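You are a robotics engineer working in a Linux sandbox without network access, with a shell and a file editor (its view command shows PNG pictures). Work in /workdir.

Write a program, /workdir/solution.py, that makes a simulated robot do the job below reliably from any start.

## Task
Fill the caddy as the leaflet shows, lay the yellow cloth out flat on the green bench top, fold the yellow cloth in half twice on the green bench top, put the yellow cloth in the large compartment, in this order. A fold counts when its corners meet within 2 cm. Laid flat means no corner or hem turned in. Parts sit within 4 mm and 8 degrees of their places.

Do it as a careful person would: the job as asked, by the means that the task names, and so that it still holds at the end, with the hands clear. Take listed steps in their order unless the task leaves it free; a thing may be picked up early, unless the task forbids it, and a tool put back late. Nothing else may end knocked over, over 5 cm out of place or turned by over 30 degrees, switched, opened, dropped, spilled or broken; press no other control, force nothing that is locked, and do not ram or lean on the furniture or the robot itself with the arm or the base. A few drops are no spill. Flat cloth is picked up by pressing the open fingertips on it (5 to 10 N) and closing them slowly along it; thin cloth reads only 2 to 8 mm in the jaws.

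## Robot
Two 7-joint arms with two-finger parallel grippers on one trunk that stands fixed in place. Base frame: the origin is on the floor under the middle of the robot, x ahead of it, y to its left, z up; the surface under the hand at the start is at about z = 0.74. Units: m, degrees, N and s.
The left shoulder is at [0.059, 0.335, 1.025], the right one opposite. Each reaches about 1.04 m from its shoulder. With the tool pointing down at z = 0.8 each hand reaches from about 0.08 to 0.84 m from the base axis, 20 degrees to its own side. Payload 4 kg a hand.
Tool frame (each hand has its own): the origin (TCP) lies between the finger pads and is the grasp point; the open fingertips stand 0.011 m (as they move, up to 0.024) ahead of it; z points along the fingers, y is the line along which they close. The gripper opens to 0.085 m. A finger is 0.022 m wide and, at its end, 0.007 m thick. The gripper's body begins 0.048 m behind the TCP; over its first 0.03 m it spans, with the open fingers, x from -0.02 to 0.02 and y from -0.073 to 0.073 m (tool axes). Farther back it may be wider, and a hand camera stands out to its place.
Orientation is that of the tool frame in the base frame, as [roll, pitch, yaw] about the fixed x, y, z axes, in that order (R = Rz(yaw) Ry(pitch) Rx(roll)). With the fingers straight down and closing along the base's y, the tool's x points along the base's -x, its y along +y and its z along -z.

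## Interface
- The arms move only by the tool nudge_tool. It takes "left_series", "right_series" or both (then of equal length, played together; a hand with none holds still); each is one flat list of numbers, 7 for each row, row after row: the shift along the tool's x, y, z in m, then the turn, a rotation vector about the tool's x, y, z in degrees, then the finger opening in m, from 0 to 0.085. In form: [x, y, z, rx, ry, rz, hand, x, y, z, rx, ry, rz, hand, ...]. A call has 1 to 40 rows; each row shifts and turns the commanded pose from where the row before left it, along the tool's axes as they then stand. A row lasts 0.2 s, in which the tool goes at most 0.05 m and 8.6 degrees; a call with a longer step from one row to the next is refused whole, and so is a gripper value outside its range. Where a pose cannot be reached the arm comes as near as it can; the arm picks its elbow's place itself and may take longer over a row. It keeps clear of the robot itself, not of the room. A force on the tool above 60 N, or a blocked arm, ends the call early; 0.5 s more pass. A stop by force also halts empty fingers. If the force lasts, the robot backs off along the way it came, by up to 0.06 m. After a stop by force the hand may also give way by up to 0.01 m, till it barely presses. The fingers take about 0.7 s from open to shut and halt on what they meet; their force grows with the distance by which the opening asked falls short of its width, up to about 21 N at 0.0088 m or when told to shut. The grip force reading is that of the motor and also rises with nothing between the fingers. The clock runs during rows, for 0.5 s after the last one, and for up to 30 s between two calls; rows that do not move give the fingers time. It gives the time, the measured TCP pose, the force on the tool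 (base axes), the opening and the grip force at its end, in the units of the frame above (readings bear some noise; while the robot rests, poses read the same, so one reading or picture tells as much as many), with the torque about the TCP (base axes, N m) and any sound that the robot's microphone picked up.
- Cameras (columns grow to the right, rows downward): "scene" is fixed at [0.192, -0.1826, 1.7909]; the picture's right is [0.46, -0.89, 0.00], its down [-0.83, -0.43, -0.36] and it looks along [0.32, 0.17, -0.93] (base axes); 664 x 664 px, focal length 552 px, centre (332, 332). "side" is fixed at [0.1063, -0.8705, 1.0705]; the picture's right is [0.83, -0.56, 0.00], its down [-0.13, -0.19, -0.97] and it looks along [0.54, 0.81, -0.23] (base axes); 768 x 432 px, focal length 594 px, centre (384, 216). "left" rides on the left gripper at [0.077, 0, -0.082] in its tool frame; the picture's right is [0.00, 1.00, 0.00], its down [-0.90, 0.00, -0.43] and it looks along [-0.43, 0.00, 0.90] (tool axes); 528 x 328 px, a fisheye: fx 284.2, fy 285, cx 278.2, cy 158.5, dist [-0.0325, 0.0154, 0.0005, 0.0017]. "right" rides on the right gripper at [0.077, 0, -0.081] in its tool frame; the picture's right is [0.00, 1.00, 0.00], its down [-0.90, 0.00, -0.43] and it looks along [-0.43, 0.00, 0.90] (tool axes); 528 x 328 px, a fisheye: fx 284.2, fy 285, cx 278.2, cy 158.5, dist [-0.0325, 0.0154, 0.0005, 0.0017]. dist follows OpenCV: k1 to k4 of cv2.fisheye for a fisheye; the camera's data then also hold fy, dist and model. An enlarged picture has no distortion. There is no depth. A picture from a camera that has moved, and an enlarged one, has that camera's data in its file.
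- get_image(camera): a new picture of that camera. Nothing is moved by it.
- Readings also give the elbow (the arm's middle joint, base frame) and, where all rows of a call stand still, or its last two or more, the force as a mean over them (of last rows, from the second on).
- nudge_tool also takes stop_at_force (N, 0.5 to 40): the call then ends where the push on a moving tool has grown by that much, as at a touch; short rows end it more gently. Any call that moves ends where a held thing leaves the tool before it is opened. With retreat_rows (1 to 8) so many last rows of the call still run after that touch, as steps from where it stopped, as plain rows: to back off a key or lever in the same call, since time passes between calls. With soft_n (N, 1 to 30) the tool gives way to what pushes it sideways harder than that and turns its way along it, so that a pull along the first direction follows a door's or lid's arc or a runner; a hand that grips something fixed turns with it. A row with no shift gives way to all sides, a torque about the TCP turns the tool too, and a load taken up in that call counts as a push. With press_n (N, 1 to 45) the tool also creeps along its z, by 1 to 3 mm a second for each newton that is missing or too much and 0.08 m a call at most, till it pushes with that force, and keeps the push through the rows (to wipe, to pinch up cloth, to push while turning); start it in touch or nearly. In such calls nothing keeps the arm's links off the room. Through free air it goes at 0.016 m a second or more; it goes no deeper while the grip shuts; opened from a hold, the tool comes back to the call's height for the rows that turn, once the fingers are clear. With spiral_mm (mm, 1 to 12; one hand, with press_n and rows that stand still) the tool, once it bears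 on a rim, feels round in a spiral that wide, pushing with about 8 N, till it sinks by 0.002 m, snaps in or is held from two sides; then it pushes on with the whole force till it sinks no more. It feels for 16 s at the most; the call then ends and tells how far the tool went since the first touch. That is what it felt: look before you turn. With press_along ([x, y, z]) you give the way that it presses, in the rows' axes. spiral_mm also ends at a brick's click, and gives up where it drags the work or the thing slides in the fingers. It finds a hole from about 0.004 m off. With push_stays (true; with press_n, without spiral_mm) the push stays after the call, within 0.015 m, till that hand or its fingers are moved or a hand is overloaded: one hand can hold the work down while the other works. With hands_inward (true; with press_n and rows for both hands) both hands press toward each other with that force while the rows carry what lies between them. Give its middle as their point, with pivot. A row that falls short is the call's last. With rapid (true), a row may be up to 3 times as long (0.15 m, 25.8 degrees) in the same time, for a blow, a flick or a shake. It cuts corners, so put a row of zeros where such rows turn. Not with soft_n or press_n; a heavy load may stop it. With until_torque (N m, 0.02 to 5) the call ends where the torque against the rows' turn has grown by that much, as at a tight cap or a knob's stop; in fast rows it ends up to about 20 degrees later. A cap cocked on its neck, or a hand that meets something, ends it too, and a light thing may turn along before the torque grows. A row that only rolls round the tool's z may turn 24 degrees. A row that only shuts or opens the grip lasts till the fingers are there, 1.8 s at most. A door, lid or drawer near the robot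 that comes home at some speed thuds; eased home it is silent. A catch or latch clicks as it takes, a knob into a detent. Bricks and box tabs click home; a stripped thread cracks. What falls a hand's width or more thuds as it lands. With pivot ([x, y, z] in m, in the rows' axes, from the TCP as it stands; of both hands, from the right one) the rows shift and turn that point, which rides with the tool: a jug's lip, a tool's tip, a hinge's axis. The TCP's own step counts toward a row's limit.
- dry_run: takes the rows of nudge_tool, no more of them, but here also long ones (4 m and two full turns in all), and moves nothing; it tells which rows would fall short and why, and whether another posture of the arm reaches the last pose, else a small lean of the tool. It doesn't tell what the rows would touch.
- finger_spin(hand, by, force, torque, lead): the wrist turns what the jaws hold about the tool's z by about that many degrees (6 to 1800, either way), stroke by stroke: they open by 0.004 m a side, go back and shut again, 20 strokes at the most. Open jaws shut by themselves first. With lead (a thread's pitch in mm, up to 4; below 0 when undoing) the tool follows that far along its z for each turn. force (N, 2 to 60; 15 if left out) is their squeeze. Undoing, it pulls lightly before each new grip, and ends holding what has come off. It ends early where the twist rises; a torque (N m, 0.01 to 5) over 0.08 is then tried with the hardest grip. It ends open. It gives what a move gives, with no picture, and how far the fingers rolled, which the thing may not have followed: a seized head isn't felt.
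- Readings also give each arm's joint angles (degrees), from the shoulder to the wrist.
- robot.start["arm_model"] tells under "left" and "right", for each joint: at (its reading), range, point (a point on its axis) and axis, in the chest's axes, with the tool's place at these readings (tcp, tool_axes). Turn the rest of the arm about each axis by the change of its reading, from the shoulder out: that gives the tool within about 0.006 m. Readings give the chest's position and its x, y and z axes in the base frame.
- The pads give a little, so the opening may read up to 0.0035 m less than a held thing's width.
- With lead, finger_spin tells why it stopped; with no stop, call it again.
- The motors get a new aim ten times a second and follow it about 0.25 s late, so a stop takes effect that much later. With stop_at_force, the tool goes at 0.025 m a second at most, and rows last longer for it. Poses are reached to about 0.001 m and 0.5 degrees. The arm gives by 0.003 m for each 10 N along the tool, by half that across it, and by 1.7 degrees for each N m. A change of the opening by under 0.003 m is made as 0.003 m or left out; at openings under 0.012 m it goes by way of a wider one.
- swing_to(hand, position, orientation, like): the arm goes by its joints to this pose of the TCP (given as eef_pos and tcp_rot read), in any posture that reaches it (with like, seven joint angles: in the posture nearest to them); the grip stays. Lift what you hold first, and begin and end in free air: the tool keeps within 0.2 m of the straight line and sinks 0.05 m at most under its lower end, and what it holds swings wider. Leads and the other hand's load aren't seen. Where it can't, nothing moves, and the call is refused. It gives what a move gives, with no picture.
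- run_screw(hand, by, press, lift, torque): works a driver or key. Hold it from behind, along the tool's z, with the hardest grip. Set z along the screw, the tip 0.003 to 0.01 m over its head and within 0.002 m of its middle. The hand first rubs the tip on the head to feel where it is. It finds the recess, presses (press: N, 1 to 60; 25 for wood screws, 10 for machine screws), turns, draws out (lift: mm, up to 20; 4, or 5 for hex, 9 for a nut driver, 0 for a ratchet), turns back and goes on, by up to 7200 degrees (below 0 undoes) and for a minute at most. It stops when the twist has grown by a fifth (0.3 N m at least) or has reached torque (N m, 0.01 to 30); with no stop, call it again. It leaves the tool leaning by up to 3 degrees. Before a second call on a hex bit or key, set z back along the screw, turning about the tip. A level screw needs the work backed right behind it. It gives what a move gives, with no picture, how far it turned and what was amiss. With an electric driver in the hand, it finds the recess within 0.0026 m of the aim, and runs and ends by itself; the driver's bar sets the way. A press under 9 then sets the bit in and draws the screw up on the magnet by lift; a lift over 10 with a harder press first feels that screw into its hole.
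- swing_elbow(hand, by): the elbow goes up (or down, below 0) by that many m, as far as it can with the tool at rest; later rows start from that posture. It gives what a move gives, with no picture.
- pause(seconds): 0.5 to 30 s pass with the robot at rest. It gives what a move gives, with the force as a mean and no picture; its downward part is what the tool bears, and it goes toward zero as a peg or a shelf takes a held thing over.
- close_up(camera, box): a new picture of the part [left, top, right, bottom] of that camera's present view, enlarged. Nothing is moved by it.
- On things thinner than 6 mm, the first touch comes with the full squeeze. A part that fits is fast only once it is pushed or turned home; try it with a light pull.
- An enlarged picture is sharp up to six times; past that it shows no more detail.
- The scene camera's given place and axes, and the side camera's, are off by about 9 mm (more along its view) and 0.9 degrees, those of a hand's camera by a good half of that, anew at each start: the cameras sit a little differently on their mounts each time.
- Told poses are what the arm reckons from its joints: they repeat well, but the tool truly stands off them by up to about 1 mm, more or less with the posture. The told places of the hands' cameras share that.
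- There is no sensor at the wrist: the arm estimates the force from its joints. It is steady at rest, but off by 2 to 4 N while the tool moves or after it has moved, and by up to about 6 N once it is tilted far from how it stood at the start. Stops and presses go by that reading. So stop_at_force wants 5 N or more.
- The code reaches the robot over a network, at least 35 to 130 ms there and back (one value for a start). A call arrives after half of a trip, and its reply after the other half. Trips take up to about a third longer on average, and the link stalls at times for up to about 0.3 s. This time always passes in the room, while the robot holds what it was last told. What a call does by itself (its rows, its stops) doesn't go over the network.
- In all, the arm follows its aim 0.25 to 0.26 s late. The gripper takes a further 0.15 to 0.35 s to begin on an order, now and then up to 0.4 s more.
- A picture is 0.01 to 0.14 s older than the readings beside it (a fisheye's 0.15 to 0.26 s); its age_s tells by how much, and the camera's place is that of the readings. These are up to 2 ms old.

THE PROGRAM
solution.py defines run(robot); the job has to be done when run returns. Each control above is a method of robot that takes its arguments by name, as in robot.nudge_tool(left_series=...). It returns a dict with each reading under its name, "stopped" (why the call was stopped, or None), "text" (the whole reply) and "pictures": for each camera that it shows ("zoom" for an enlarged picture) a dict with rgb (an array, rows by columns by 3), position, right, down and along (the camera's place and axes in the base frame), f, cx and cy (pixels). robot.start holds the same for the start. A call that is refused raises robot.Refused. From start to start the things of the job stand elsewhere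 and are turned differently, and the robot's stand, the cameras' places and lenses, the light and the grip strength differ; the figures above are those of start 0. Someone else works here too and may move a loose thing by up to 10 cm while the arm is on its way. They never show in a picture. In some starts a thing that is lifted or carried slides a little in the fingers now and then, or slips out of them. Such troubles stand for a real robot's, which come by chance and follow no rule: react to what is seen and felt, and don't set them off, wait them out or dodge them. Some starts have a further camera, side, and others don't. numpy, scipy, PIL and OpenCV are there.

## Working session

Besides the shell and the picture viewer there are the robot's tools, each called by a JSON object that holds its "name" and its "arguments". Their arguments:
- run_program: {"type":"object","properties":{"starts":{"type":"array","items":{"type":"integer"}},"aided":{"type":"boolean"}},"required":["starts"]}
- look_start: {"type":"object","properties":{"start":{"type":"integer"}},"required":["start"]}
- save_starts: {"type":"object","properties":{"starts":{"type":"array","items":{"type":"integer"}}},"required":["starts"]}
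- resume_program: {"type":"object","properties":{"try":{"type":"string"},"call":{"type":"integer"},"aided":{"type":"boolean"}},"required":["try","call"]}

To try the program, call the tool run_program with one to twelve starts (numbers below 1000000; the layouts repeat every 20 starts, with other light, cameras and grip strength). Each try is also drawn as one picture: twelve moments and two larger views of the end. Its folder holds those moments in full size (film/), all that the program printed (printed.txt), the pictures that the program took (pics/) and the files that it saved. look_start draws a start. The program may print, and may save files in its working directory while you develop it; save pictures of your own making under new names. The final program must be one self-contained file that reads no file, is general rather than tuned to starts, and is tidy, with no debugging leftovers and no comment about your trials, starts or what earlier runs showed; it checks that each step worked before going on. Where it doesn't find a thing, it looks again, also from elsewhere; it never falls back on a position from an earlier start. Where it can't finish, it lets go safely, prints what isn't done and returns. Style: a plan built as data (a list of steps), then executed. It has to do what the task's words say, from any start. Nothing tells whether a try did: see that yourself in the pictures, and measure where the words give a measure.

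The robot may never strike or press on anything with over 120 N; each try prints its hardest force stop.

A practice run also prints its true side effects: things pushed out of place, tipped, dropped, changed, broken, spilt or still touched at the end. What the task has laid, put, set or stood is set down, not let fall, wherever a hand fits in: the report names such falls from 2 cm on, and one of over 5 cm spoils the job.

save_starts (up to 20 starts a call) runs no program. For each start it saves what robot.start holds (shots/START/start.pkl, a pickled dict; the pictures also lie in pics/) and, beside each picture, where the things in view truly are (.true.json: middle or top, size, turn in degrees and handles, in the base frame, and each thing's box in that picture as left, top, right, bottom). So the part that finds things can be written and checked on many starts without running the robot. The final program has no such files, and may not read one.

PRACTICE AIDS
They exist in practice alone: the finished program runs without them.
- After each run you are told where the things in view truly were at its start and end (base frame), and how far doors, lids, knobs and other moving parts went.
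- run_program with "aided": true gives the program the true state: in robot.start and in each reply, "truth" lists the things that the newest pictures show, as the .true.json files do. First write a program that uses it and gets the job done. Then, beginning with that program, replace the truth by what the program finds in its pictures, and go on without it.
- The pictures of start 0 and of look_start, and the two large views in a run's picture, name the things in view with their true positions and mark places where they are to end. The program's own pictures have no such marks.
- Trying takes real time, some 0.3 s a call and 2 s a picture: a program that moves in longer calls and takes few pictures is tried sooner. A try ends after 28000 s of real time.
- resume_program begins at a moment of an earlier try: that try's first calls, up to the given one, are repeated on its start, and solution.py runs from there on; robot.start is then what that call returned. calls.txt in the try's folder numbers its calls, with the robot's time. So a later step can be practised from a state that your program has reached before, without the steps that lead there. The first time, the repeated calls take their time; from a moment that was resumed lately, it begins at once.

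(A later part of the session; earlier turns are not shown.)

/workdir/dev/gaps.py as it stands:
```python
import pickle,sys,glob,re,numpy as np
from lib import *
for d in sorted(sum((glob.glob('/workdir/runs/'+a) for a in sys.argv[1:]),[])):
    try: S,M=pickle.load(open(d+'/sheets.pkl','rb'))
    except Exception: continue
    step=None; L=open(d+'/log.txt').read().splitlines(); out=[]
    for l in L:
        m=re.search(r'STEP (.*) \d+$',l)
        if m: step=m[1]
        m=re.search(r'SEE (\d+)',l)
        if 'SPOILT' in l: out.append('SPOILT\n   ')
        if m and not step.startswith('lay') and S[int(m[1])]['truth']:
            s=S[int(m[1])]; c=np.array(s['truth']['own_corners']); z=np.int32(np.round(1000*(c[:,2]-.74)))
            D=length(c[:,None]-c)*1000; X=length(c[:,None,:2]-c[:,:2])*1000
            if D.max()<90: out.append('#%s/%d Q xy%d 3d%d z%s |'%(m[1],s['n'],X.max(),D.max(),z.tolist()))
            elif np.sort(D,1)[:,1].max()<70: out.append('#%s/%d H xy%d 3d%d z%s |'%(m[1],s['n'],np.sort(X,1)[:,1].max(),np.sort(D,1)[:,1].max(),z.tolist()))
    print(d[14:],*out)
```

{"name": "run_program", "arguments": {"starts": [172,173,174,175,176,177,178,179,180,181,182,183], "aided": true}}

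```text
start 172: the program ran to its end; ended at 1501 s after 567 calls; force stops 0; side effects: polish cloth is still touched; picture: runs/157_start172/film.png
truly, at the start (base frame, m): wooden caddy middle [0.668, -0.271, 0.755], turned 169.0 degrees; divider middle [0.518, 0.286, 0.758], turned -96.0 degrees; cream shoe brush middle [0.58, 0.045, 0.759], turned -135.0 degrees; black shoe brush middle [0.55, 0.532, 0.759], turned -50.0 degrees; round dauber middle [0.638, 0.413, 0.758], turned -78.0 degrees; red wax tin middle [0.641, 0.341, 0.752], turned -168.0 degrees; yellow cloth middle [0.738, 0.338, 0.759], its own corners [[0.718, 0.355, 0.741], [0.727, 0.229, 0.743], [0.854, 0.403, 0.749], [0.737, 0.459, 0.742]], 24% lying open; green bench top top [0.73, 0.05, 0.74], turned -90.0 degrees; large compartment top [0.657, -0.328, 0.746], turned 169.0 degrees
truly, at the end (base frame, m): wooden caddy middle [0.668, -0.269, 0.755], turned 169.0 degrees; divider middle [0.678, -0.218, 0.764], turned -11.0 degrees; cream shoe brush middle [0.715, -0.188, 0.765], turned 169.0 degrees; black shoe brush middle [0.723, -0.138, 0.765], turned 169.0 degrees; round dauber middle [0.617, -0.168, 0.764], turned -151.0 degrees; red wax tin middle [0.626, -0.121, 0.758], turned 128.0 degrees; yellow cloth middle [0.526, 0.077, 0.745], its own corners [[0.502, 0.172, 0.744], [0.495, 0.165, 0.742], [0.496, 0.168, 0.741], [0.49, 0.163, 0.756]], 24% lying open; green bench top top [0.73, 0.05, 0.74], turned -90.0 degrees; large compartment top [0.657, -0.327, 0.746], turned 169.0 degrees; shoe care set leaflet middle [0.946, 0.137, 0.873], turned -95.0 degrees
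black brush: it is not where it was
cloth: the fingers did not get hold of it
cloth: the fingers did not get hold of it
cloth: the fingers did not get hold of it

start 173: the program ran to its end; ended at 751 s after 340 calls; force stops 0; side effects: none; picture: runs/157_start173/film.png
truly, at the start (base frame, m): wooden caddy middle [0.586, -0.263, 0.755], turned -7.0 degrees; divider middle [0.403, 0.233, 0.758], turned -103.0 degrees; cream shoe brush middle [0.646, -0.015, 0.759], turned 159.0 degrees; black shoe brush middle [0.37, -0.148, 0.759], turned 100.0 degrees; round dauber middle [0.492, -0.018, 0.758], turned 41.0 degrees; red wax tin middle [0.551, 0.368, 0.752], turned 169.0 degrees; yellow cloth middle [0.638, 0.238, 0.759], its own corners [[0.618, 0.255, 0.741], [0.627, 0.129, 0.743], [0.753, 0.303, 0.749], [0.637, 0.36, 0.742]], 24% lying open; green bench top top [0.63, -0.05, 0.74], turned -90.0 degrees; large compartment top [0.593, -0.205, 0.746], turned -7.0 degrees
truly, at the end (base frame, m): wooden caddy middle [0.587, -0.265, 0.755], turned -7.0 degrees; divider middle [0.582, -0.317, 0.764], turned 173.0 degrees; cream shoe brush middle [0.548, -0.348, 0.765], turned 173.0 degrees; black shoe brush middle [0.541, -0.401, 0.765], turned -7.0 degrees; round dauber middle [0.644, -0.36, 0.764], turned 3.0 degrees; red wax tin middle [0.638, -0.41, 0.758], turned 102.0 degrees; yellow cloth middle [0.598, -0.205, 0.75], its own corners [[0.554, -0.13, 0.759], [0.548, -0.111, 0.747], [0.55, -0.108, 0.748], [0.553, -0.127, 0.754]], 28% lying open; green bench top top [0.63, -0.05, 0.74], turned -90.0 degrees; large compartment top [0.594, -0.206, 0.746], turned -7.0 degrees

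start 174: the program ran to its end; ended at 1500 s after 582 calls; force stops 0; side effects: polish cloth is still touched; picture: runs/157_start174/film.png
truly, at the start (base frame, m): wooden caddy middle [0.56, -0.269, 0.755], turned -118.0 degrees; divider middle [0.44, 0.358, 0.758], turned -99.0 degrees; cream shoe brush middle [0.553, 0.068, 0.759], turned 125.0 degrees; black shoe brush middle [0.519, 0.298, 0.759], turned -97.0 degrees; round dauber middle [0.484, 0.185, 0.758], turned 17.0 degrees; red wax tin middle [0.378, 0.358, 0.752], turned -162.0 degrees; yellow cloth middle [0.746, 0.345, 0.76], its own corners [[0.718, 0.351, 0.741], [0.755, 0.258, 0.742], [0.758, 0.422, 0.744], [0.705, 0.443, 0.742]], 26% lying open; green bench top top [0.68, 0.0, 0.74], turned -90.0 degrees; large compartment top [0.612, -0.297, 0.746], turned -118.0 degrees
truly, at the end (base frame, m): wooden caddy middle [0.557, -0.268, 0.755], turned -118.0 degrees; divider middle [0.51, -0.244, 0.764], turned -118.0 degrees; cream shoe brush middle [0.493, -0.2, 0.765], turned 62.0 degrees; black shoe brush middle [0.448, -0.176, 0.765], turned -118.0 degrees; round dauber middle [0.446, -0.286, 0.764], turned -12.0 degrees; red wax tin middle [0.403, -0.262, 0.758], turned 176.0 degrees; yellow cloth middle [0.536, 0.118, 0.753], its own corners [[0.646, -0.034, 0.741], [0.418, -0.017, 0.757], [0.42, 0.258, 0.754], [0.657, 0.256, 0.757]], 79% lying open; green bench top top [0.68, 0.0, 0.74], turned -90.0 degrees; large compartment top [0.609, -0.295, 0.746], turned -118.0 degrees; shoe care set leaflet middle [0.904, 0.064, 0.873], turned -91.0 degrees
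cream brush: it is not where it was
cloth: a move was refused (it found no way there; nothing moved)
put the cloth in the large compartment: it slipped out of the fingers
put the cloth in the large compartment: it does not lie as it should
cloth: the fingers did not get hold of it

start 175: the program ran to its end; ended at 1504 s after 561 calls; force stops 0; side effects: polish cloth is still touched; picture: runs/157_start175/film.png
truly, at the start (base frame, m): wooden caddy middle [0.634, -0.445, 0.755], turned -85.0 degrees; divider middle [0.412, 0.203, 0.758], turned -91.0 degrees; cream shoe brush middle [0.511, -0.099, 0.759], turned -40.0 degrees; black shoe brush middle [0.699, -0.168, 0.759], turned -29.0 degrees; round dauber middle [0.667, 0.251, 0.758], turned 39.0 degrees; red wax tin middle [0.624, 0.06, 0.752], turned -45.0 degrees; yellow cloth middle [0.699, 0.174, 0.761], its own corners [[0.69, 0.192, 0.741], [0.679, 0.078, 0.742], [0.656, 0.202, 0.768], [0.714, 0.285, 0.741]], 21% lying open; green bench top top [0.73, -0.1, 0.74], turned -90.0 degrees; large compartment top [0.693, -0.44, 0.746], turned -85.0 degrees
truly, at the end (base frame, m): wooden caddy middle [0.631, -0.445, 0.755], turned -85.0 degrees; divider middle [0.58, -0.449, 0.764], turned -85.0 degrees; cream shoe brush middle [0.541, -0.424, 0.765], turned -85.0 degrees; black shoe brush middle [0.49, -0.429, 0.765], turned -85.0 degrees; round dauber middle [0.549, -0.52, 0.764], turned -46.0 degrees; red wax tin middle [0.499, -0.525, 0.758], turned -75.0 degrees; yellow cloth middle [0.79, 0.036, 0.99], its own corners [[0.811, -0.084, 0.923], [0.78, 0.012, 0.903], [0.788, 0.204, 1.04], [0.768, -0.039, 1.012]], 19% lying open; green bench top top [0.73,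 -0.1, 0.74], turned -90.0 degrees; large compartment top [0.69, -0.44, 0.746], turned -85.0 degrees; shoe care set leaflet middle [0.921, -0.068, 0.873], turned -100.0 degrees
smooth the cloth's corners down: the arms stand awkwardly
see that it lies within the walls: it does not lie as it should
cloth: the fingers did not get hold of it
fold the cloth in half: it does not lie as it should

start 176: the program ran to its end; ended at 979 s after 396 calls; force stops 0; side effects: none; picture: runs/157_start176/film.png
truly, at the start (base frame, m): wooden caddy middle [0.564, -0.247, 0.755], turned 15.0 degrees; divider middle [0.38, 0.322, 0.758], turned -102.0 degrees; cream shoe brush middle [0.629, 0.061, 0.759], turned -87.0 degrees; black shoe brush middle [0.383, 0.103, 0.759], turned 30.0 degrees; round dauber middle [0.471, 0.266, 0.758], turned -41.0 degrees; red wax tin middle [0.426, 0.553, 0.752], turned 56.0 degrees; yellow cloth middle [0.638, 0.288, 0.759], its own corners [[0.618, 0.305, 0.741], [0.627, 0.179, 0.743], [0.753, 0.353, 0.749], [0.637, 0.41, 0.742]], 24% lying open; green bench top top [0.63, 0.0, 0.74], turned -90.0 degrees; large compartment top [0.549, -0.19, 0.746], turned 15.0 degrees; shoe care set leaflet middle [0.846, 0.013, 0.873], turned -89.0 degrees
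truly, at the end (base frame, m): wooden caddy middle [0.565, -0.25, 0.755], turned 15.0 degrees; divider middle [0.578, -0.301, 0.764], turned -165.0 degrees; cream shoe brush middle [0.559, -0.345, 0.765], turned -166.0 degrees; black shoe brush middle [0.571, -0.392, 0.765], turned 15.0 degrees; round dauber middle [0.654, -0.319, 0.764], turned -54.0 degrees; red wax tin middle [0.667, -0.369, 0.758], turned -51.0 degrees; yellow cloth middle [0.545, -0.192, 0.75], its own corners [[0.486, -0.117, 0.759], [0.473, -0.124, 0.747], [0.476, -0.123, 0.748], [0.487, -0.112, 0.758]], 26% lying open; green bench top top [0.63, 0.0, 0.74], turned -90.0 degrees; large compartment top [0.55, -0.193, 0.746], turned 15.0 degrees
cloth: the fingers did not get hold of it

start 177: the program ran to its end; ended at 1009 s after 397 calls; force stops 0; side effects: none; picture: runs/157_start177/film.png
truly, at the start (base frame, m): wooden caddy middle [0.475, -0.3, 0.755], turned -160.0 degrees; divider middle [0.343, 0.365, 0.758], turned -95.0 degrees; cream shoe brush middle [0.541, 0.014, 0.759], turned -104.0 degrees; black shoe brush middle [0.524, 0.171, 0.759], turned -69.0 degrees; round dauber middle [0.539, 0.319, 0.758], turned -122.0 degrees; red wax tin middle [0.375, 0.007, 0.752], turned -155.0 degrees; yellow cloth middle [0.638, 0.288, 0.759], its own corners [[0.618, 0.305, 0.741], [0.627, 0.179, 0.743], [0.753, 0.353, 0.749], [0.637, 0.41, 0.742]], 24% lying open; green bench top top [0.63, 0.0, 0.74], turned -90.0 degrees; large compartment top [0.495, -0.356, 0.746], turned -160.0 degrees
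truly, at the end (base frame, m): wooden caddy middle [0.474, -0.299, 0.755], turned -160.0 degrees; divider middle [0.456, -0.25, 0.764], turned -160.0 degrees; cream shoe brush middle [0.473, -0.205, 0.765], turned -160.0 degrees; black shoe brush middle [0.454, -0.157, 0.765], turned -160.0 degrees; round dauber middle [0.381, -0.239, 0.764], turned -167.0 degrees; red wax tin middle [0.364, -0.191, 0.758], turned -166.0 degrees; yellow cloth middle [0.519, -0.37, 0.752], its own corners [[0.574, -0.291, 0.75], [0.561, -0.294, 0.755], [0.58, -0.29, 0.747], [0.576, -0.288, 0.747]], 25% lying open; green bench top top [0.63, 0.0, 0.74], turned -90.0 degrees; large compartment top [0.494, -0.354, 0.746], turned -160.0 degrees
see that it lies within the walls: it is not where it was

start 178: the program ran to its end; ended at 1505 s after 605 calls; force stops 0; side effects: none; picture: runs/157_start178/film.png
truly, at the start (base frame, m): wooden caddy middle [0.476, -0.41, 0.755], turned 122.0 degrees; divider middle [0.35, 0.272, 0.758], turned -96.0 degrees; cream shoe brush middle [0.468, 0.098, 0.759], turned -161.0 degrees; black shoe brush middle [0.422, -0.136, 0.759], turned 139.0 degrees; round dauber middle [0.305, -0.034, 0.758], turned 10.0 degrees; red wax tin middle [0.518, 0.229, 0.752], turned -47.0 degrees; yellow cloth middle [0.607, 0.239, 0.765], its own corners [[0.599, 0.255, 0.743], [0.6, 0.15, 0.742], [0.558, 0.288, 0.741], [0.616, 0.347, 0.741]], 18% lying open; green bench top top [0.58, -0.1, 0.74], turned -90.0 degrees; large compartment top [0.426, -0.441, 0.746], turned 122.0 degrees; shoe care set leaflet middle [0.816, -0.102, 0.873], turned -89.0 degrees
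truly, at the end (base frame, m): wooden caddy middle [0.469, -0.416, 0.755], turned 122.0 degrees; divider middle [0.514, -0.388, 0.764], turned 122.0 degrees; cream shoe brush middle [0.561, -0.395, 0.765], turned 121.0 degrees; black shoe brush middle [0.605, -0.367, 0.765], turned 122.0 degrees; round dauber middle [0.51, -0.312, 0.764], turned -47.0 degrees; red wax tin middle [0.554, -0.283, 0.758], turned -30.0 degrees; yellow cloth middle [0.577, -0.072, 0.744], its own corners [[0.609, 0.019, 0.743], [0.606, 0.02, 0.744], [0.603, 0.021, 0.75], [0.607, 0.02, 0.742]], 27% lying open; green bench top top [0.58, -0.1, 0.74], turned -90.0 degrees; large compartment top [0.419, -0.446, 0.746], turned 122.0 degrees; shoe care set leaflet middle [0.816, -0.102, 0.873], turned -89.0 degrees
divider: it slipped out of the fingers
divider: it slipped out of the fingers
divider: it slipped out of the fingers
cream brush: it slipped out of the fingers
cloth: the fingers did not get hold of it
cloth: the fingers did not get hold of it
cloth: the fingers did not get hold of it
smooth the cloth's hems: it does not lie as it should
cloth: the fingers did not get hold of it
cloth: the fingers did not get hold of it

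start 179: the program ran to its end; ended at 1473 s after 564 calls; force stops 0; side effects: none; picture: runs/157_start179/film.png
truly, at the start (base frame, m): wooden caddy middle [0.541, -0.388, 0.755], turned -34.0 degrees; divider middle [0.343, 0.241, 0.758], turned -84.0 degrees; cream shoe brush middle [0.402, 0.288, 0.759], turned 81.0 degrees; black shoe brush middle [0.417, -0.073, 0.759], turned 13.0 degrees; round dauber middle [0.425, 0.091, 0.758], turned 155.0 degrees; red wax tin middle [0.477, 0.164, 0.752], turned 137.0 degrees; yellow cloth middle [0.652, 0.307, 0.761], its own corners [[0.644, 0.317, 0.741], [0.615, 0.208, 0.741], [0.618, 0.338, 0.741], [0.685, 0.41, 0.741]], 18% lying open; green bench top top [0.63, -0.05, 0.74], turned -90.0 degrees; large compartment top [0.574, -0.339, 0.746], turned -34.0 degrees
truly, at the end (base frame, m): wooden caddy middle [0.542, -0.391, 0.755], turned -33.0 degrees; divider middle [0.514, -0.435, 0.764], turned 147.0 degrees; cream shoe brush middle [0.468, -0.45, 0.765], turned -34.0 degrees; black shoe brush middle [0.441, -0.491, 0.765], turned -33.0 degrees; round dauber middle [0.55, -0.502, 0.764], turned 93.0 degrees; red wax tin middle [0.522, -0.544, 0.758], turned 77.0 degrees; yellow cloth middle [0.575, -0.337, 0.751], its own corners [[0.544, -0.245, 0.749], [0.537, -0.262, 0.763], [0.559, -0.237, 0.747], [0.553, -0.233, 0.749]], 27% lying open; green bench top top [0.63, -0.05, 0.74], turned -90.0 degrees; large compartment top [0.574, -0.342, 0.746], turned -33.0 degrees
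red tin: it slipped out of the fingers
cloth: it slipped out of the fingers
smooth the cloth's corners down: the arms stand awkwardly
slide the cloth toward the caddy: no hand can slide it toward the caddy
put the cloth in the large compartment: the fingers did not get hold of it
see that it lies within the walls: it lay against a wall

start 180: the program ran to its end; ended at 912 s after 372 calls; force stops 0; side effects: none; picture: runs/157_start180/film.png
truly, at the start (base frame, m): wooden caddy middle [0.602, -0.34, 0.755], turned 97.0 degrees; divider middle [0.385, 0.171, 0.758], turned -89.0 degrees; cream shoe brush middle [0.63, -0.097, 0.759], turned 122.0 degrees; black shoe brush middle [0.472, 0.23, 0.759], turned -76.0 degrees; round dauber middle [0.569, 0.365, 0.758], turned 64.0 degrees; red wax tin middle [0.533, 0.113, 0.752], turned -120.0 degrees; yellow cloth middle [0.663, 0.229, 0.763], its own corners [[0.652, 0.242, 0.741], [0.665, 0.139, 0.741], [0.658, 0.328, 0.757], [0.635, 0.34, 0.741]], 21% lying open; green bench top top [0.68, -0.1, 0.74], turned -90.0 degrees; large compartment top [0.543, -0.348, 0.746], turned 97.0 degrees
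truly, at the end (base frame, m): wooden caddy middle [0.592, -0.339, 0.755], turned 97.0 degrees; divider middle [0.644, -0.332, 0.764], turned -83.0 degrees; cream shoe brush middle [0.685, -0.356, 0.765], turned 97.0 degrees; black shoe brush middle [0.735, -0.35, 0.765], turned -83.0 degrees; round dauber middle [0.672, -0.261, 0.764], turned -25.0 degrees; red wax tin middle [0.724, -0.255, 0.758], turned -171.0 degrees; yellow cloth middle [0.538, -0.341, 0.75], its own corners [[0.491, -0.258, 0.756], [0.485, -0.26, 0.749], [0.484, -0.259, 0.747], [0.487, -0.26, 0.756]], 26% lying open; green bench top top [0.68, -0.1, 0.74], turned -90.0 degrees; large compartment top [0.533, -0.346, 0.746], turned 97.0 degrees

start 181: the program ran to its end; ended at 1258 s after 508 calls; force stops 0; side effects: none; picture: runs/157_start181/film.png
truly, at the start (base frame, m): wooden caddy middle [0.545, -0.225, 0.755], turned -17.0 degrees; divider middle [0.344, 0.277, 0.758], turned -97.0 degrees; cream shoe brush middle [0.54, 0.05, 0.759], turned 87.0 degrees; black shoe brush middle [0.375, 0.109, 0.759], turned 164.0 degrees; round dauber middle [0.487, 0.207, 0.758], turned 11.0 degrees; red wax tin middle [0.355, 0.504, 0.752], turned -139.0 degrees; yellow cloth middle [0.608, 0.293, 0.762], its own corners [[0.59, 0.291, 0.741], [0.63, 0.202, 0.742], [0.544, 0.363, 0.753], [0.584, 0.399, 0.742]], 18% lying open; green bench top top [0.63, 0.0, 0.74], turned -90.0 degrees; large compartment top [0.562, -0.168, 0.746], turned -17.0 degrees; shoe care set leaflet middle [0.824, 0.038, 0.873], turned -88.0 degrees
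truly, at the end (base frame, m): wooden caddy middle [0.547, -0.226, 0.755], turned -17.0 degrees; divider middle [0.532, -0.275, 0.764], turned 163.0 degrees; cream shoe brush middle [0.494, -0.302, 0.765], turned 163.0 degrees; black shoe brush middle [0.478, -0.35, 0.765], turned 163.0 degrees; round dauber middle [0.586, -0.329, 0.764], turned -18.0 degrees; red wax tin middle [0.572, -0.378, 0.758], turned 109.0 degrees; yellow cloth middle [0.563, -0.17, 0.75], its own corners [[0.516, -0.084, 0.756], [0.522, -0.083, 0.751], [0.522, -0.081, 0.753], [0.522, -0.079, 0.757]], 27% lying open; green bench top top [0.63, 0.0, 0.74], turned -90.0 degrees; large compartment top [0.564, -0.169, 0.746], turned -17.0 degrees
cream brush: it slipped out of the fingers
dauber: it slipped out of the fingers
cloth: it slipped out of the fingers

start 182: the program ran to its end; ended at 1501 s after 585 calls; force stops 0; side effects: none; picture: runs/157_start182/film.png
truly, at the start (base frame, m): wooden caddy middle [0.426, -0.244, 0.755], turned 64.0 degrees; divider middle [0.369, 0.212, 0.758], turned -70.0 degrees; cream shoe brush middle [0.225, 0.081, 0.759], turned -91.0 degrees; black shoe brush middle [0.323, 0.056, 0.759], turned -178.0 degrees; round dauber middle [0.47, 0.406, 0.758], turned -27.0 degrees; red wax tin middle [0.274, 0.501, 0.752], turned 154.0 degrees; yellow cloth middle [0.497, 0.27, 0.757], its own corners [[0.524, 0.268, 0.741], [0.511, 0.145, 0.746], [0.447, 0.297, 0.753], [0.545, 0.389, 0.741]], 22% lying open; green bench top top [0.53, 0.0, 0.74], turned -90.0 degrees; large compartment top [0.373, -0.219, 0.746], turned 64.0 degrees; shoe care set leaflet middle [0.753, -0.013, 0.873], turned -91.0 degrees
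truly, at the end (base frame, m): wooden caddy middle [0.427, -0.245, 0.755], turned 64.0 degrees; divider middle [0.474, -0.268, 0.764], turned -116.0 degrees; cream shoe brush middle [0.494, -0.31, 0.765], turned -116.0 degrees; black shoe brush middle [0.54, -0.334, 0.765], turned 64.0 degrees; round dauber middle [0.536, -0.223, 0.764], turned -17.0 degrees; red wax tin middle [0.584, -0.245, 0.758], turned 105.0 degrees; yellow cloth middle [0.438, 0.598, 0.743], its own corners [[0.441, 0.685, 0.723], [0.432, 0.677, 0.712], [0.438, 0.678, 0.71], [0.436, 0.68, 0.708]], 26% lying open; green bench top top [0.53, 0.0, 0.74], turned -90.0 degrees; large compartment top [0.374, -0.219, 0.746], turned 64.0 degrees
black brush: it slipped out of the fingers
cloth: the hands did not get through with it
put the cloth in the large compartment: it slipped out of the fingers
put the cloth in the large compartment: it does not lie as it should
cloth: the fingers did not get hold of it
cloth: the fingers did not get hold of it

start 183: the program ran to its end; ended at 647 s after 261 calls; force stops 0; side effects: none; picture: runs/157_start183/film.png
truly, at the start (base frame, m): wooden caddy middle [0.516, -0.3, 0.755], turned 158.0 degrees; divider middle [0.319, 0.284, 0.758], turned -90.0 degrees; cream shoe brush middle [0.546, 0.038, 0.759], turned 131.0 degrees; black shoe brush middle [0.368, -0.038, 0.759], turned -179.0 degrees; round dauber middle [0.454, 0.315, 0.758], turned 78.0 degrees; red wax tin middle [0.361, 0.136, 0.752], turned -157.0 degrees; yellow cloth middle [0.606, 0.237, 0.759], its own corners [[0.608, 0.243, 0.741], [0.596, 0.123, 0.744], [0.642, 0.346, 0.762], [0.615, 0.354, 0.742]], 22% lying open; green bench top top [0.63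, 0.0, 0.74], turned -90.0 degrees; large compartment top [0.494, -0.354, 0.746], turned 158.0 degrees; shoe care set leaflet middle [0.835, -0.065, 0.873], turned -88.0 degrees
truly, at the end (base frame, m): wooden caddy middle [0.517, -0.304, 0.755], turned 158.0 degrees; divider middle [0.538, -0.256, 0.764], turned 158.0 degrees; cream shoe brush middle [0.578, -0.232, 0.765], turned 158.0 degrees; black shoe brush middle [0.599, -0.185, 0.765], turned 158.0 degrees; round dauber middle [0.488, -0.196, 0.764], turned 32.0 degrees; red wax tin middle [0.493, -0.072, 0.752], turned -107.0 degrees; yellow cloth middle [0.606, 0.237, 0.759], its own corners [[0.608, 0.243, 0.741], [0.596, 0.123, 0.744], [0.642, 0.346, 0.762], [0.615, 0.354, 0.742]], 22% lying open; green bench top top [0.63, 0.0, 0.74], turned -90.0 degrees; large compartment top [0.495, -0.358, 0.746], turned 158.0 degrees
black brush: it slipped out of the fingers
red tin: it slipped out of the fingers
red tin: the fingers did not get hold of it
red tin: the fingers did not get hold of it
red tin: the fingers did not get hold of it
red tin: the fingers did not get hold of it
red tin: the fingers did not get hold of it
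red tin: the fingers did not get hold of it
red tin: the fingers did not get hold of it
red tin: the fingers did not get hold of it
red tin: the fingers did not get hold of it
red tin: the fingers did not get hold of it
red tin: the fingers did not get hold of it
red tin: the fingers did not get hold of it
red tin: the fingers did not get hold of it
Stopped: the red tin does not get into its place. Not done: put the red tin in its place; lay the cloth out flat; fold the cloth in half; fold the cloth in half again; smooth the cloth's hems; smooth the cloth's corners down; slide the cloth toward the caddy; put the cloth in the large compartment; see that it lies within the walls; take the hands clear
```

```bash
cd /workdir/dev; sed -i 's/print(\(.*\))$/print(\1)/' gaps.py; python gaps.py '157*' | sed 's/z\[[^]]*\]//g' | cut -c1-330; for i in 173 174 175 177 179 182; do echo == $i; awk '/STEP slide the cloth tow/{s=1} /STEP lay/{s=0} s' ../runs/157_start$i/log.txt | cut -c1-190; done
```

```text
157_start172 #23/107 H xy4 3d18  | #24/110 H xy14 3d25  | #25/113 Q xy19 3d24  | #26/116 Q xy27 3d32  | #27/120 Q xy14 3d19  |
157_start173 #5/65 H xy14 3d17  | #6/68 H xy5 3d27  | #7/71 Q xy10 3d16  | #8/74 Q xy22 3d26  | #9/78 Q xy12 3d15  | #10/81 Q xy22 3d24  |
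157_start174 #16/89 H xy5 3d10  | #17/92 H xy15 3d18  | #18/95 Q xy20 3d25  | #19/98 Q xy18 3d26  | #20/102 Q xy19 3d20  | #21/106 Q xy26 3d26  | SPOILT
   
157_start175 #10/69 H xy9 3d20  | #11/72 H xy12 3d20  | #12/75 Q xy14 3d18  | #13/78 Q xy14 3d25  | #14/81 Q xy19 3d29  | #15/85 Q xy13 3d15  | #16/88 Q xy25 3d26  | SPOILT
    #25/108 H xy37 3d39  | SPOILT
   
157_start176 #11/71 H xy43 3d43  | #12/74 H xy42 3d42  | #13/77 Q xy44 3d45  | #14/80 Q xy34 3d42  | #15/84 Q xy18 3d19  | #16/87 Q xy18 3d21  |
157_start177 #15/78 H xy6 3d8  | #16/81 H xy5 3d5  | #17/84 Q xy10 3d11  | #18/87 Q xy17 3d27  | #19/91 Q xy12 3d13  | #20/94 Q xy19 3d20  | #21/97 Q xy19 3d20  |
157_start178 #13/96 H xy6 3d12  | #14/99 H xy2 3d13  | #15/102 Q xy31 3d33  | SPOILT
    #25/124 H xy11 3d12  | #26/127 H xy8 3d15  | #27/130 Q xy5 3d10  | #28/133 Q xy11 3d14  | #29/137 Q xy6 3d9  |
157_start179 #9/72 H xy8 3d12  | #10/75 H xy8 3d14  | #11/78 Q xy12 3d13  | #12/81 Q xy11 3d16  | #13/84 Q xy15 3d27  | SPOILT
    #23/106 H xy13 3d18  | #24/109 H xy13 3d30  | #25/112 Q xy25 3d30  | #26/115 Q xy24 3d45  | #27/119 Q xy22 3d29  | #28/123 Q xy23 3d29  | #29/126 Q xy33 3d37  | #30/129 Q xy33 3d36  |
157_start180 #10/69 H xy3 3d8  | #11/72 H xy2 3d8  | #12/75 Q xy8 3d13  | #13/78 Q xy23 3d24  | #14/82 Q xy5 3d9  | #15/85 Q xy7 3d11  |
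157_start181 #12/100 H xy2 3d4  | #13/103 H xy2 3d4  | #14/106 Q xy11 3d14  | #15/109 Q xy20 3d24  | #16/113 Q xy11 3d11  | #17/116 Q xy7 3d7  |
157_start182 #8/70 H xy18 3d19  | #9/73 H xy18 3d20  | #10/76 Q xy23 3d29  | #11/79 Q xy20 3d26  | #12/83 Q xy15 3d16  | #13/87 Q xy29 3d29  | SPOILT
    #27/117 H xy4 3d12  | #28/120 H xy5 3d16  | #29/123 Q xy10 3d11  | #30/126 Q xy12 3d16  |
157_start183
== 173
[671] STEP slide the cloth toward the caddy 309
[675] SEE 8 cover 0.25 size [154. 152.] lacks [206, 155, 153, 150]  | open 0.26 top 0.759 d 26 4 15 15 26 13
[675] expect 4 [154. 152.] lack 27 fill 0.907
[675] slide left 1 0 [0.4553 0.5574] [0.425 0.15 ] 29
[680]   astray 0
[690] STEP put the cloth in the large compartment 317
[700] caddy ([-1.0, -0.9], 0.12)
[708] SEE 9 cover 0.26 size [154. 152.] lacks [205, 153, 149, 145]  | open 0.27 top 0.759 d 14 6 12 5 16 9
[708] expect 4 [154. 152.] lack 3 fill 0.961
[708] move [('right', 1, 0, [0.46, 0.091])] 0.0 [ 0.6445 -0.2691] 478 face 1
[718]   astray 0
[726]   gathered [0.0033] [0.0033]
[727]   lifted [] [0.0033]
[735]   laid [0.0033] [1. 0. 1.]
[740] STEP see that it lies within the walls 336
[746] SEE 10 cover 0.27 size [158. 153.] lacks [205, 150, 150, 143]  | open 0.28 top 0.769 d 23 4 20 6 25 18
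[746] expect 4 [158. 153.] lack 1 fill 0.956
[746]   room 12
[746] expect 4 [158. 153.] lack 1 fill 0.956
[746] STEP take the hands clear 339
[751] DONE
== 174
[1115] STEP slide the cloth toward the caddy 448
[1119] SEE 19 cover 0.24 size [153. 149.] lacks [235, 173, 172, 146]  | open 0.26 top 0.761 d 6 16 21 27 17 21
[1119] expect 4 [153. 149.] lack 28 fill 0.913
[1119] slide left 1 0 [0.4329 0.6064] [0.475 0.075] 5
[1124]   astray 0
[1135]   ! 456 nudge_tool stopped in row 2 (left hand): the held thing left the tool; the commanded pose is now the measured one {}
[1136] STEP put the cloth in the large compartment 457
[1145] caddy ([0.2, -0.9], -0.21)
[1154] SEE 20 cover 0.26 size [151. 151.] lacks [206, 152, 151, 145]  | open 0.27 top 0.76 d 5 13 20 14 12 11
[1154] expect 4 [151. 151.] lack 2 fill 0.968
[1154] move [('right', 1, 0, [0.484, 0.009])] 0.0 [ 0.6231 -0.3747] 470 face 1
[1164]   astray 0
[1171]   gathered [0.0056] [0.0056]
[1172]   lifted [] [0.0028]
[1185] MISHAP put the cloth in the large compartment it slipped out of the fingers
[1189]   relax right [-38.  14.  11.  95.  -3.  71. 120.]
[1197] caddy ([0.0, -0.5], -0.23)
[1204] SEE 21 cover 0.16 size [195.  95.] lacks [262, 211, 205, 193]  | open 0.17 top 0.773 d 4 17 26 19 16 17
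[1204] expect 4 [195.  95.] lack 62 fill 0.743
[1204] SPOILT it does not lie as it should
== 175
[835] STEP slide the cloth toward the caddy 346
[839] SEE 14 cover 0.24 size [151. 149.] lacks [233, 174, 172, 146]  | open 0.26 top 0.763 d 17 29 12 12 21 22
[839] expect 4 [151. 149.] lack 27 fill 0.929
[839] slide left 1 0 [0.4896 0.5053] [ 0.525 -0.1  ] 9
[844]   astray 0
[855]   ! 354 nudge_tool stopped in row 2 (left hand): the held thing left the tool; the commanded pose is now the measured one {}
[856] STEP put the cloth in the large compartment 355
[865] caddy ([-0.2, -0.4], -0.14)
[869] SEE 15 cover 0.26 size [151. 150.] lacks [207, 154, 151, 145]  | open 0.27 top 0.763 d 14 16 5 12 9 15
[869] expect 4 [151. 150.] lack 5 fill 0.973
[869] move [('right', 1, 10, [0.543, -0.166])] 0.0 [ 0.7441 -0.4989] 483 face 1
[874]   astray 0
[881]   gathered [0.0029] [0.0026]
[883]   lifted [] [0.0026]
[891]   laid [0.0026] [-1.  0. -1.]
[896] STEP see that it lies within the walls 372
[901] SEE 16 cover 0.27 size [170. 156.] lacks [213, 155, 154, 145]  | open 0.27 top 0.768 d 17 27 5 19 19 23
[901] expect 4 [170. 156.] lack 9 fill 0.872
[901]   room -1
[901] expect 4 [170. 156.] lack 9 fill 0.872
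[901] SPOILT it does not lie as it should
== 177
[916] STEP slide the cloth toward the caddy 360
[920] SEE 18 cover 0.23 size [157. 149.] lacks [249, 183, 182, 148]  | open 0.25 top 0.761 d 11 27 8 12 17 20
[920] expect 4 [157. 149.] lack 44 fill 0.849
[920] slide left -1 0 [0.4249 0.6143] [0.6   0.025] 8
[925]   astray 0
[936] STEP put the cloth in the large compartment 368
[945] caddy ([0.3, 1.2], -0.12)
[953] SEE 19 cover 0.25 size [150. 149.] lacks [212, 158, 154, 147]  | open 0.27 top 0.761 d 9 14 4 2 5 11
[953] expect 4 [150. 149.] lack 5 fill 0.968
[953] move [('right', 1, 0, [0.608, -0.047])] 0.0 [ 0.4783 -0.4313] 429 face 1
[963]   astray 0
[972]   gathered [0.003] [0.003]
[973]   lifted [] [0.0027]
[982]   laid [0.0027] [0. 0. 0.]
[986] STEP see that it lies within the walls 387
[991] SEE 20 cover 0.25 size [160. 148.] lacks [207, 154, 153, 150]  | open 0.25 top 0.776 d 14 21 4 5 7 18
[991] expect 4 [160. 148.] lack 21 fill 0.901
[991]   room -3
[991] slide right 1 0 [ 0.521  -0.3718] [ 0.4937 -0.3528] 10
[998]   astray 3796
[998] MISHAP see that it lies within the walls it is not where it was
[1005] SEE 21 cover 0.26 size [158. 155.] lacks [204, 151, 146, 149]  | open 0.25 top 0.776 d 14 21 4 5 7 18
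[1005] expect 4 [158. 155.] lack 10 fill 0.907
[1005]   room -1
[1005] expect 4 [158. 155.] lack 10 fill 0.907
[1005] STEP take the hands clear 396
[1009] DONE
== 179
[857] STEP slide the cloth toward the caddy 349
[861] SEE 13 cover 0.23 size [151. 150.] lacks [241, 180, 179, 146]  | open 0.25 top 0.763 d 6 9 28 20 11 19
[861] expect 4 [151. 150.] lack 35 fill 0.888
[861] SPOILT no hand can slide it toward the caddy
[1325] STEP slide the cloth toward the caddy 507
[1329] SEE 26 cover 0.24 size [151. 150.] lacks [213, 161, 157, 153]  | open 0.26 top 0.76 d 31 45 2 14 15 45
[1329] expect 4 [151. 150.] lack 21 fill 0.921
[1329] slide left 1 0 [0.4456 0.5501] [0.425 0.025] 16
[1336]   astray 0
[1347]   ! 515 nudge_tool stopped in row 2 (left hand): the held thing left the tool; the commanded pose is now the measured one {}
[1348] STEP put the cloth in the large compartment 516
[1358] caddy ([1.3, -2.2], -0.29)
[1367] SEE 27 cover 0.26 size [156. 151.] lacks [207, 153, 148, 151]  | open 0.27 top 0.761 d 23 30 5 8 9 29
[1367] expect 4 [156. 151.] lack 7 fill 0.939
[1367] move [('right', 1, 0, [0.447, -0.038])] 0.0 [ 0.5905 -0.4179] 472 face 1
[1378]   astray 0
[1386]   gathered [0.0024] [0.0024]
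[1386]   lifted [] [0.0024]
[1390] MISHAP put the cloth in the large compartment the fingers did not get hold of it
[1399] caddy ([1.1, -2.2], -0.31)
[1408] SEE 28 cover 0.26 size [155. 149.] lacks [210, 156, 154, 147]  | open 0.27 top 0.761 d 21 29 6 9 9 29
[1408] expect 4 [155. 149.] lack 4 fill 0.951
[1408] move [('right', 1, 0, [0.442, -0.024])] 0.0 [ 0.5906 -0.418 ] 472 face 1
[1418]   astray 0
[1426]   gathered [0.0041] [0.0036]
[1428]   lifted [] [0.0032]
[1436]   laid [0.0036] [0. 2. 1.]
[1441] STEP see that it lies within the walls 551
[1446] SEE 29 cover 0.28 size [171. 156.] lacks [208, 154, 150, 143]  | open 0.26 top 0.776 d 24 37 8 15 17 37
[1446] expect 4 [171. 156.] lack 5 fill 0.900
[1446]   room -3
[1446] slide right 1 0 [ 0.5549 -0.3596] [ 0.5744 -0.3396] -15
[1453]   astray 0
[1460] MISHAP see that it lies within the walls it lay against a wall
[1468] SEE 30 cover 0.27 size [159. 154.] lacks [210, 154, 153, 145]  | open 0.27 top 0.774 d 23 37 7 15 17 36
[1468] expect 4 [159. 154.] lack 5 fill 0.933
[1468]   room 23
[1468] expect 4 [159. 154.] lack 5 fill 0.933
[1468] STEP take the hands clear 563
[1473] DONE
== 182
[815] STEP slide the cloth toward the caddy 342
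[818] SEE 11 cover 0.25 size [153. 150.] lacks [221, 167, 158, 144]  | open 0.26 top 0.759 d 26 16 13 3 15 23
[818] expect 4 [153. 150.] lack 18 fill 0.948
[818] slide left 1 0 [0.4388 0.599 ] [0.3  0.15] -10
[824]   astray 0
[834] STEP put the cloth in the large compartment 350
[843] caddy ([-0.8, -0.6], 0.15)
[851] SEE 12 cover 0.26 size [153. 151.] lacks [209, 153, 150, 144]  | open 0.27 top 0.758 d 16 15 8 4 6 14
[851] expect 4 [153. 151.] lack 3 fill 0.966
[851] move [('right', -1, 0, [0.296, 0.083])] 0.0 [ 0.3814 -0.2982] 105 face 1
[862]   astray 0
[869]   gathered [0.0041] [0.0029]
[870]   lifted [] [0.0029]
[884] MISHAP put the cloth in the large compartment it slipped out of the fingers
[893] caddy ([-0.8, -0.5], 0.22)
[900] SEE 13 cover 0.19 size [160. 110.] lacks [248, 203, 187, 172]  | open 0.19 top 0.774 d 29 30 9 4 7 28
[900] expect 4 [160. 110.] lack 44 fill 0.913
[900] SPOILT it does not lie as it should
[1490] STEP slide the cloth toward the caddy 581
[1494] SEE 30 cover 0.25 size [152. 151.] lacks [208, 157, 153, 148]  | open 0.26 top 0.763 d 16 6 3 17 15 6
[1494] expect 4 [152. 151.] lack 22 fill 0.930
[1494] slide left 1 0 [0.4369 0.5957] [0.3  0.15] -8
[1501] Traceback (most recent call last):
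  File "solution.py", line 2814, in run
    carry_out(job, PLAN[index])
    ~~~~~~~~~^^^^^^^^^^^^^^^^^^
  File "solution.py", line 2799, in carry_out
    return step.act(job)
           ~~~~~~~~^^^^^
  File "solution.py", line 2788, in <lambda>
    Step("slide the cloth toward the caddy", lambda job: job.folder.slide_to_caddy(), goes=4),
                                                         ~~~~~~~~~~~~~~~~~~~~~~~~~^^
  File "solution.py", line 2723, in slide_to_caddy
    return self.slide(move)
           ~~~~~~~~~~^^^^^^
  File "solution.py", line 2562, in slide
    self.come_over(move.over_nips(0.06), nip.span)
    ~~~~~~~~~~~~~~^^^^^^^^^^^^^^^^^^^^^^^^^^^^^^^^
  File "solution.py", line 2285, in come_over
    self.place.reach(arm, poses[arm], opening=opening, speed=0.24, still=2)
    ~~~~~~~~~~~~~~~~^^^^^^^^^^^^^^^^^^^^^^^^^^^^^^^^^^^^^^^^^^^^^^^^^^^^^^^
  File "solution.py", line 1113, in reach
    stopped = self.rig.travel(arm, pose, CRUISE, **options)
  File "solution.py", line 461, in travel
    return self.go(arm, *route, **options)
           ~~~~~~~^^^^^^^^^^^^^^^^^^^^^^^^
  File "solution.py", line 428, in go
    return self.move({arm: poses}, openings=None if opening is None else {arm: opening}, **options)
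           ~~~~~~~~~^^^^^^^^^^^^^^^^^^^^^^^^^^^^^^^^^^^^^^^^^^^^^^^^^^^^^^^^^^^^^^^^^^^^^^^^^^^^^^^
  File "solution.py", line 425, in move
    return self.play(tracks, **options)
           ~~~~~~~~~^^^^^^^^^^^^^^^^^^^
  File "solution.py", line 384, in play
    stopped = self.call("nudge_tool", **series, **options)["stopped"]
              ~~~~~~~~~^^^^^^^^^^^^^^^^^^^^^^^^^^^^^^^^^^^
  File "solution.py", line 362, in call
    reply = getattr(self.robot, control)(**arguments)
  File "solution.py", line 2847, in f
    if LAST['clock']>CAP: raise RuntimeError('time cap')
                          ^^^^^^^^^^^^^^^^^^^^^^^^^^^^^^
RuntimeError: time cap
```

```bash
cd /workdir; grep -A45 "STEP put the red tin" runs/157_start183/log.txt | cut -c1-230; cd dev; python shear.py '157*' | cut -c1-200
```

```text
[248] STEP put the red tin in its place 138
[258] caddy ([-0.4, 1.2], 0.11)
[262] examine red tin 1.0 ([0.1, 0.5], 0) ([-0.0, -0.5], 0)
[265] pre red tin 1.0 [ 0.1 -0.2] ([-0.6, 0.4], 0)
[273] picked red tin right 0 0.0355 1.0 [0.1 0.2] ([-0.6, 0.2], 0)
[277]   ! 153 nudge_tool stopped in row 17 (right hand): the held thing left the tool; the commanded pose is now the measured one {}
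[277] LOST 0.0
[277]  right pos [ 0.4839 -0.1074  0.8303] h -107.5 err [0. 0. 0.] F [ 0.2 -0.1 -2.3] w 0.0 q [27. 37. -1. 97.  0. 45. 45.]
[277] {'name': 'red wax tin', 'centre': [0.493, -0.072, 0.752], 'size': [0.036, 0.036, 0.024], 'yaw': -107.0, 'tilt': 0, 'foot_top_z': [0.74, 0.764]}
[280] MISHAP red tin it slipped out of the fingers
[285] caddy ([-0.9, 0.2], -0.06)
[285] REC in caddy? 0.65 0.008 ([-3.0, -25.7], 0)
[285] REC move 0.0 0.0 [0.48 0.  ] 120
[291]   relax right [-40.  14.   9.  95.  -2.  71. 120.]
[303] REC take left 0 0.0 0.025 0.07 short 0.001
[306] MISHAP red tin the fingers did not get hold of it
[315] caddy ([-0.4, 0.5], -0.1)
[315] REC in caddy? 0.6 0.008 ([-2.4, -25.5], 0)
[315] REC move 0.0 0.0 [0.48 0.  ] 120
[331] REC take left 0 0.0 0.025 0.07 short 0.001
[334] MISHAP red tin the fingers did not get hold of it
[343] caddy ([-0.5, 0.5], -0.09)
[343] REC in caddy? 0.63 0.008 ([-2.5, -25.4], 0)
[343] REC move 0.0 0.0 [0.48 0.  ] 120
[359] REC take left 0 0.0 0.025 0.07 short 0.001
[362] MISHAP red tin the fingers did not get hold of it
[371] caddy ([-0.6, 0.7], -0.08)
[371] REC in caddy? 0.58 0.008 ([-2.6, -25.2], 0)
[371] REC move 0.0 0.0 [0.48 0.  ] 120
[387] REC take left 0 0.0 0.025 0.07 short 0.001
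[390] MISHAP red tin the fingers did not get hold of it
[399] caddy ([-0.6, 0.6], -0.1)
[399] REC in caddy? 0.56 0.008 ([-2.6, -25.3], 0)
[399] REC move 0.0 0.0 [0.48 0.  ] 120
[415] REC take left 0 0.0 0.025 0.07 short 0.002
[418] MISHAP red tin the fingers did not get hold of it
[427] caddy ([-0.9, 0.3], -0.04)
[427] REC in caddy? 0.6 0.008 ([-3.0, -25.5], 0)
[427] REC move 0.0 0.0 [0.48 0.  ] 120
[443] REC take left 0 0.0 0.025 0.07 short 0.002
[446] MISHAP red tin the fingers did not get hold of it
[455] caddy ([-0.6, 0.5], -0.07)
[455] REC in caddy? 0.58 0.008 ([-2.6, -25.4], 0)
[455] REC move 0.0 0.0 [0.48 0.  ] 120
[471] REC take left 0 0.0 0.025 0.07 short 0.003
[474] MISHAP red tin the fingers did not get hold of it
157_start173 lane rel    0 bend    1 along [5 0 2] [  2 -16 -20] across [-4  7  8] [-3  3  4] z [ 1  6 11] [ 1  7 12] [158. 153.] order [1 2 3 0]
157_start175 lane rel   -5 bend   21 along [ -1  -1 -13] [ -4 -11 -26] across [ 5 -5  2] [  3 -13  -4] z [0 7 9] [2 7 7] [170. 156.] order [2 3 0 1]
157_start176 lane rel    4 bend   47 along [0 5 2] [-1  0 -3] across [ -2 -17 -14] [ -3 -18 -14] z [1 7 8] [ 1 11 12] [157. 155.] order [1 2 3 0]
157_start177 lane rel  -14 bend  -25 along [ 1 -1 -8] [  1  -4 -14] across [-4  0  6] [-4  0  9] z [0 2 5] [0 3 8] [160. 148.] order [3 2 0 1]
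157_start179 lane rel    5 bend    3 along [  5  -1 -12] [  6  -4 -20] across [ 2  9 19] [ 5 17 27] z [ 1  3 19] [ 2  2 16] [171. 156.] order [2 3 0 1]
157_start180 lane rel    3 bend   33 along [0 4 3] [-1 -3 -2] across [ 2 -2  3] [ 0 -7 -2] z [1 8 8] [2 9 9] [155. 149.] order [2 1 0 3]
157_start181 lane rel    8 bend   -1 along [0 3 5] [2 2 4] across [ 1 11 -1] [-1  6 -2] z [1 3 5] [2 5 6] [156. 155.] order [1 2 0 3]
```

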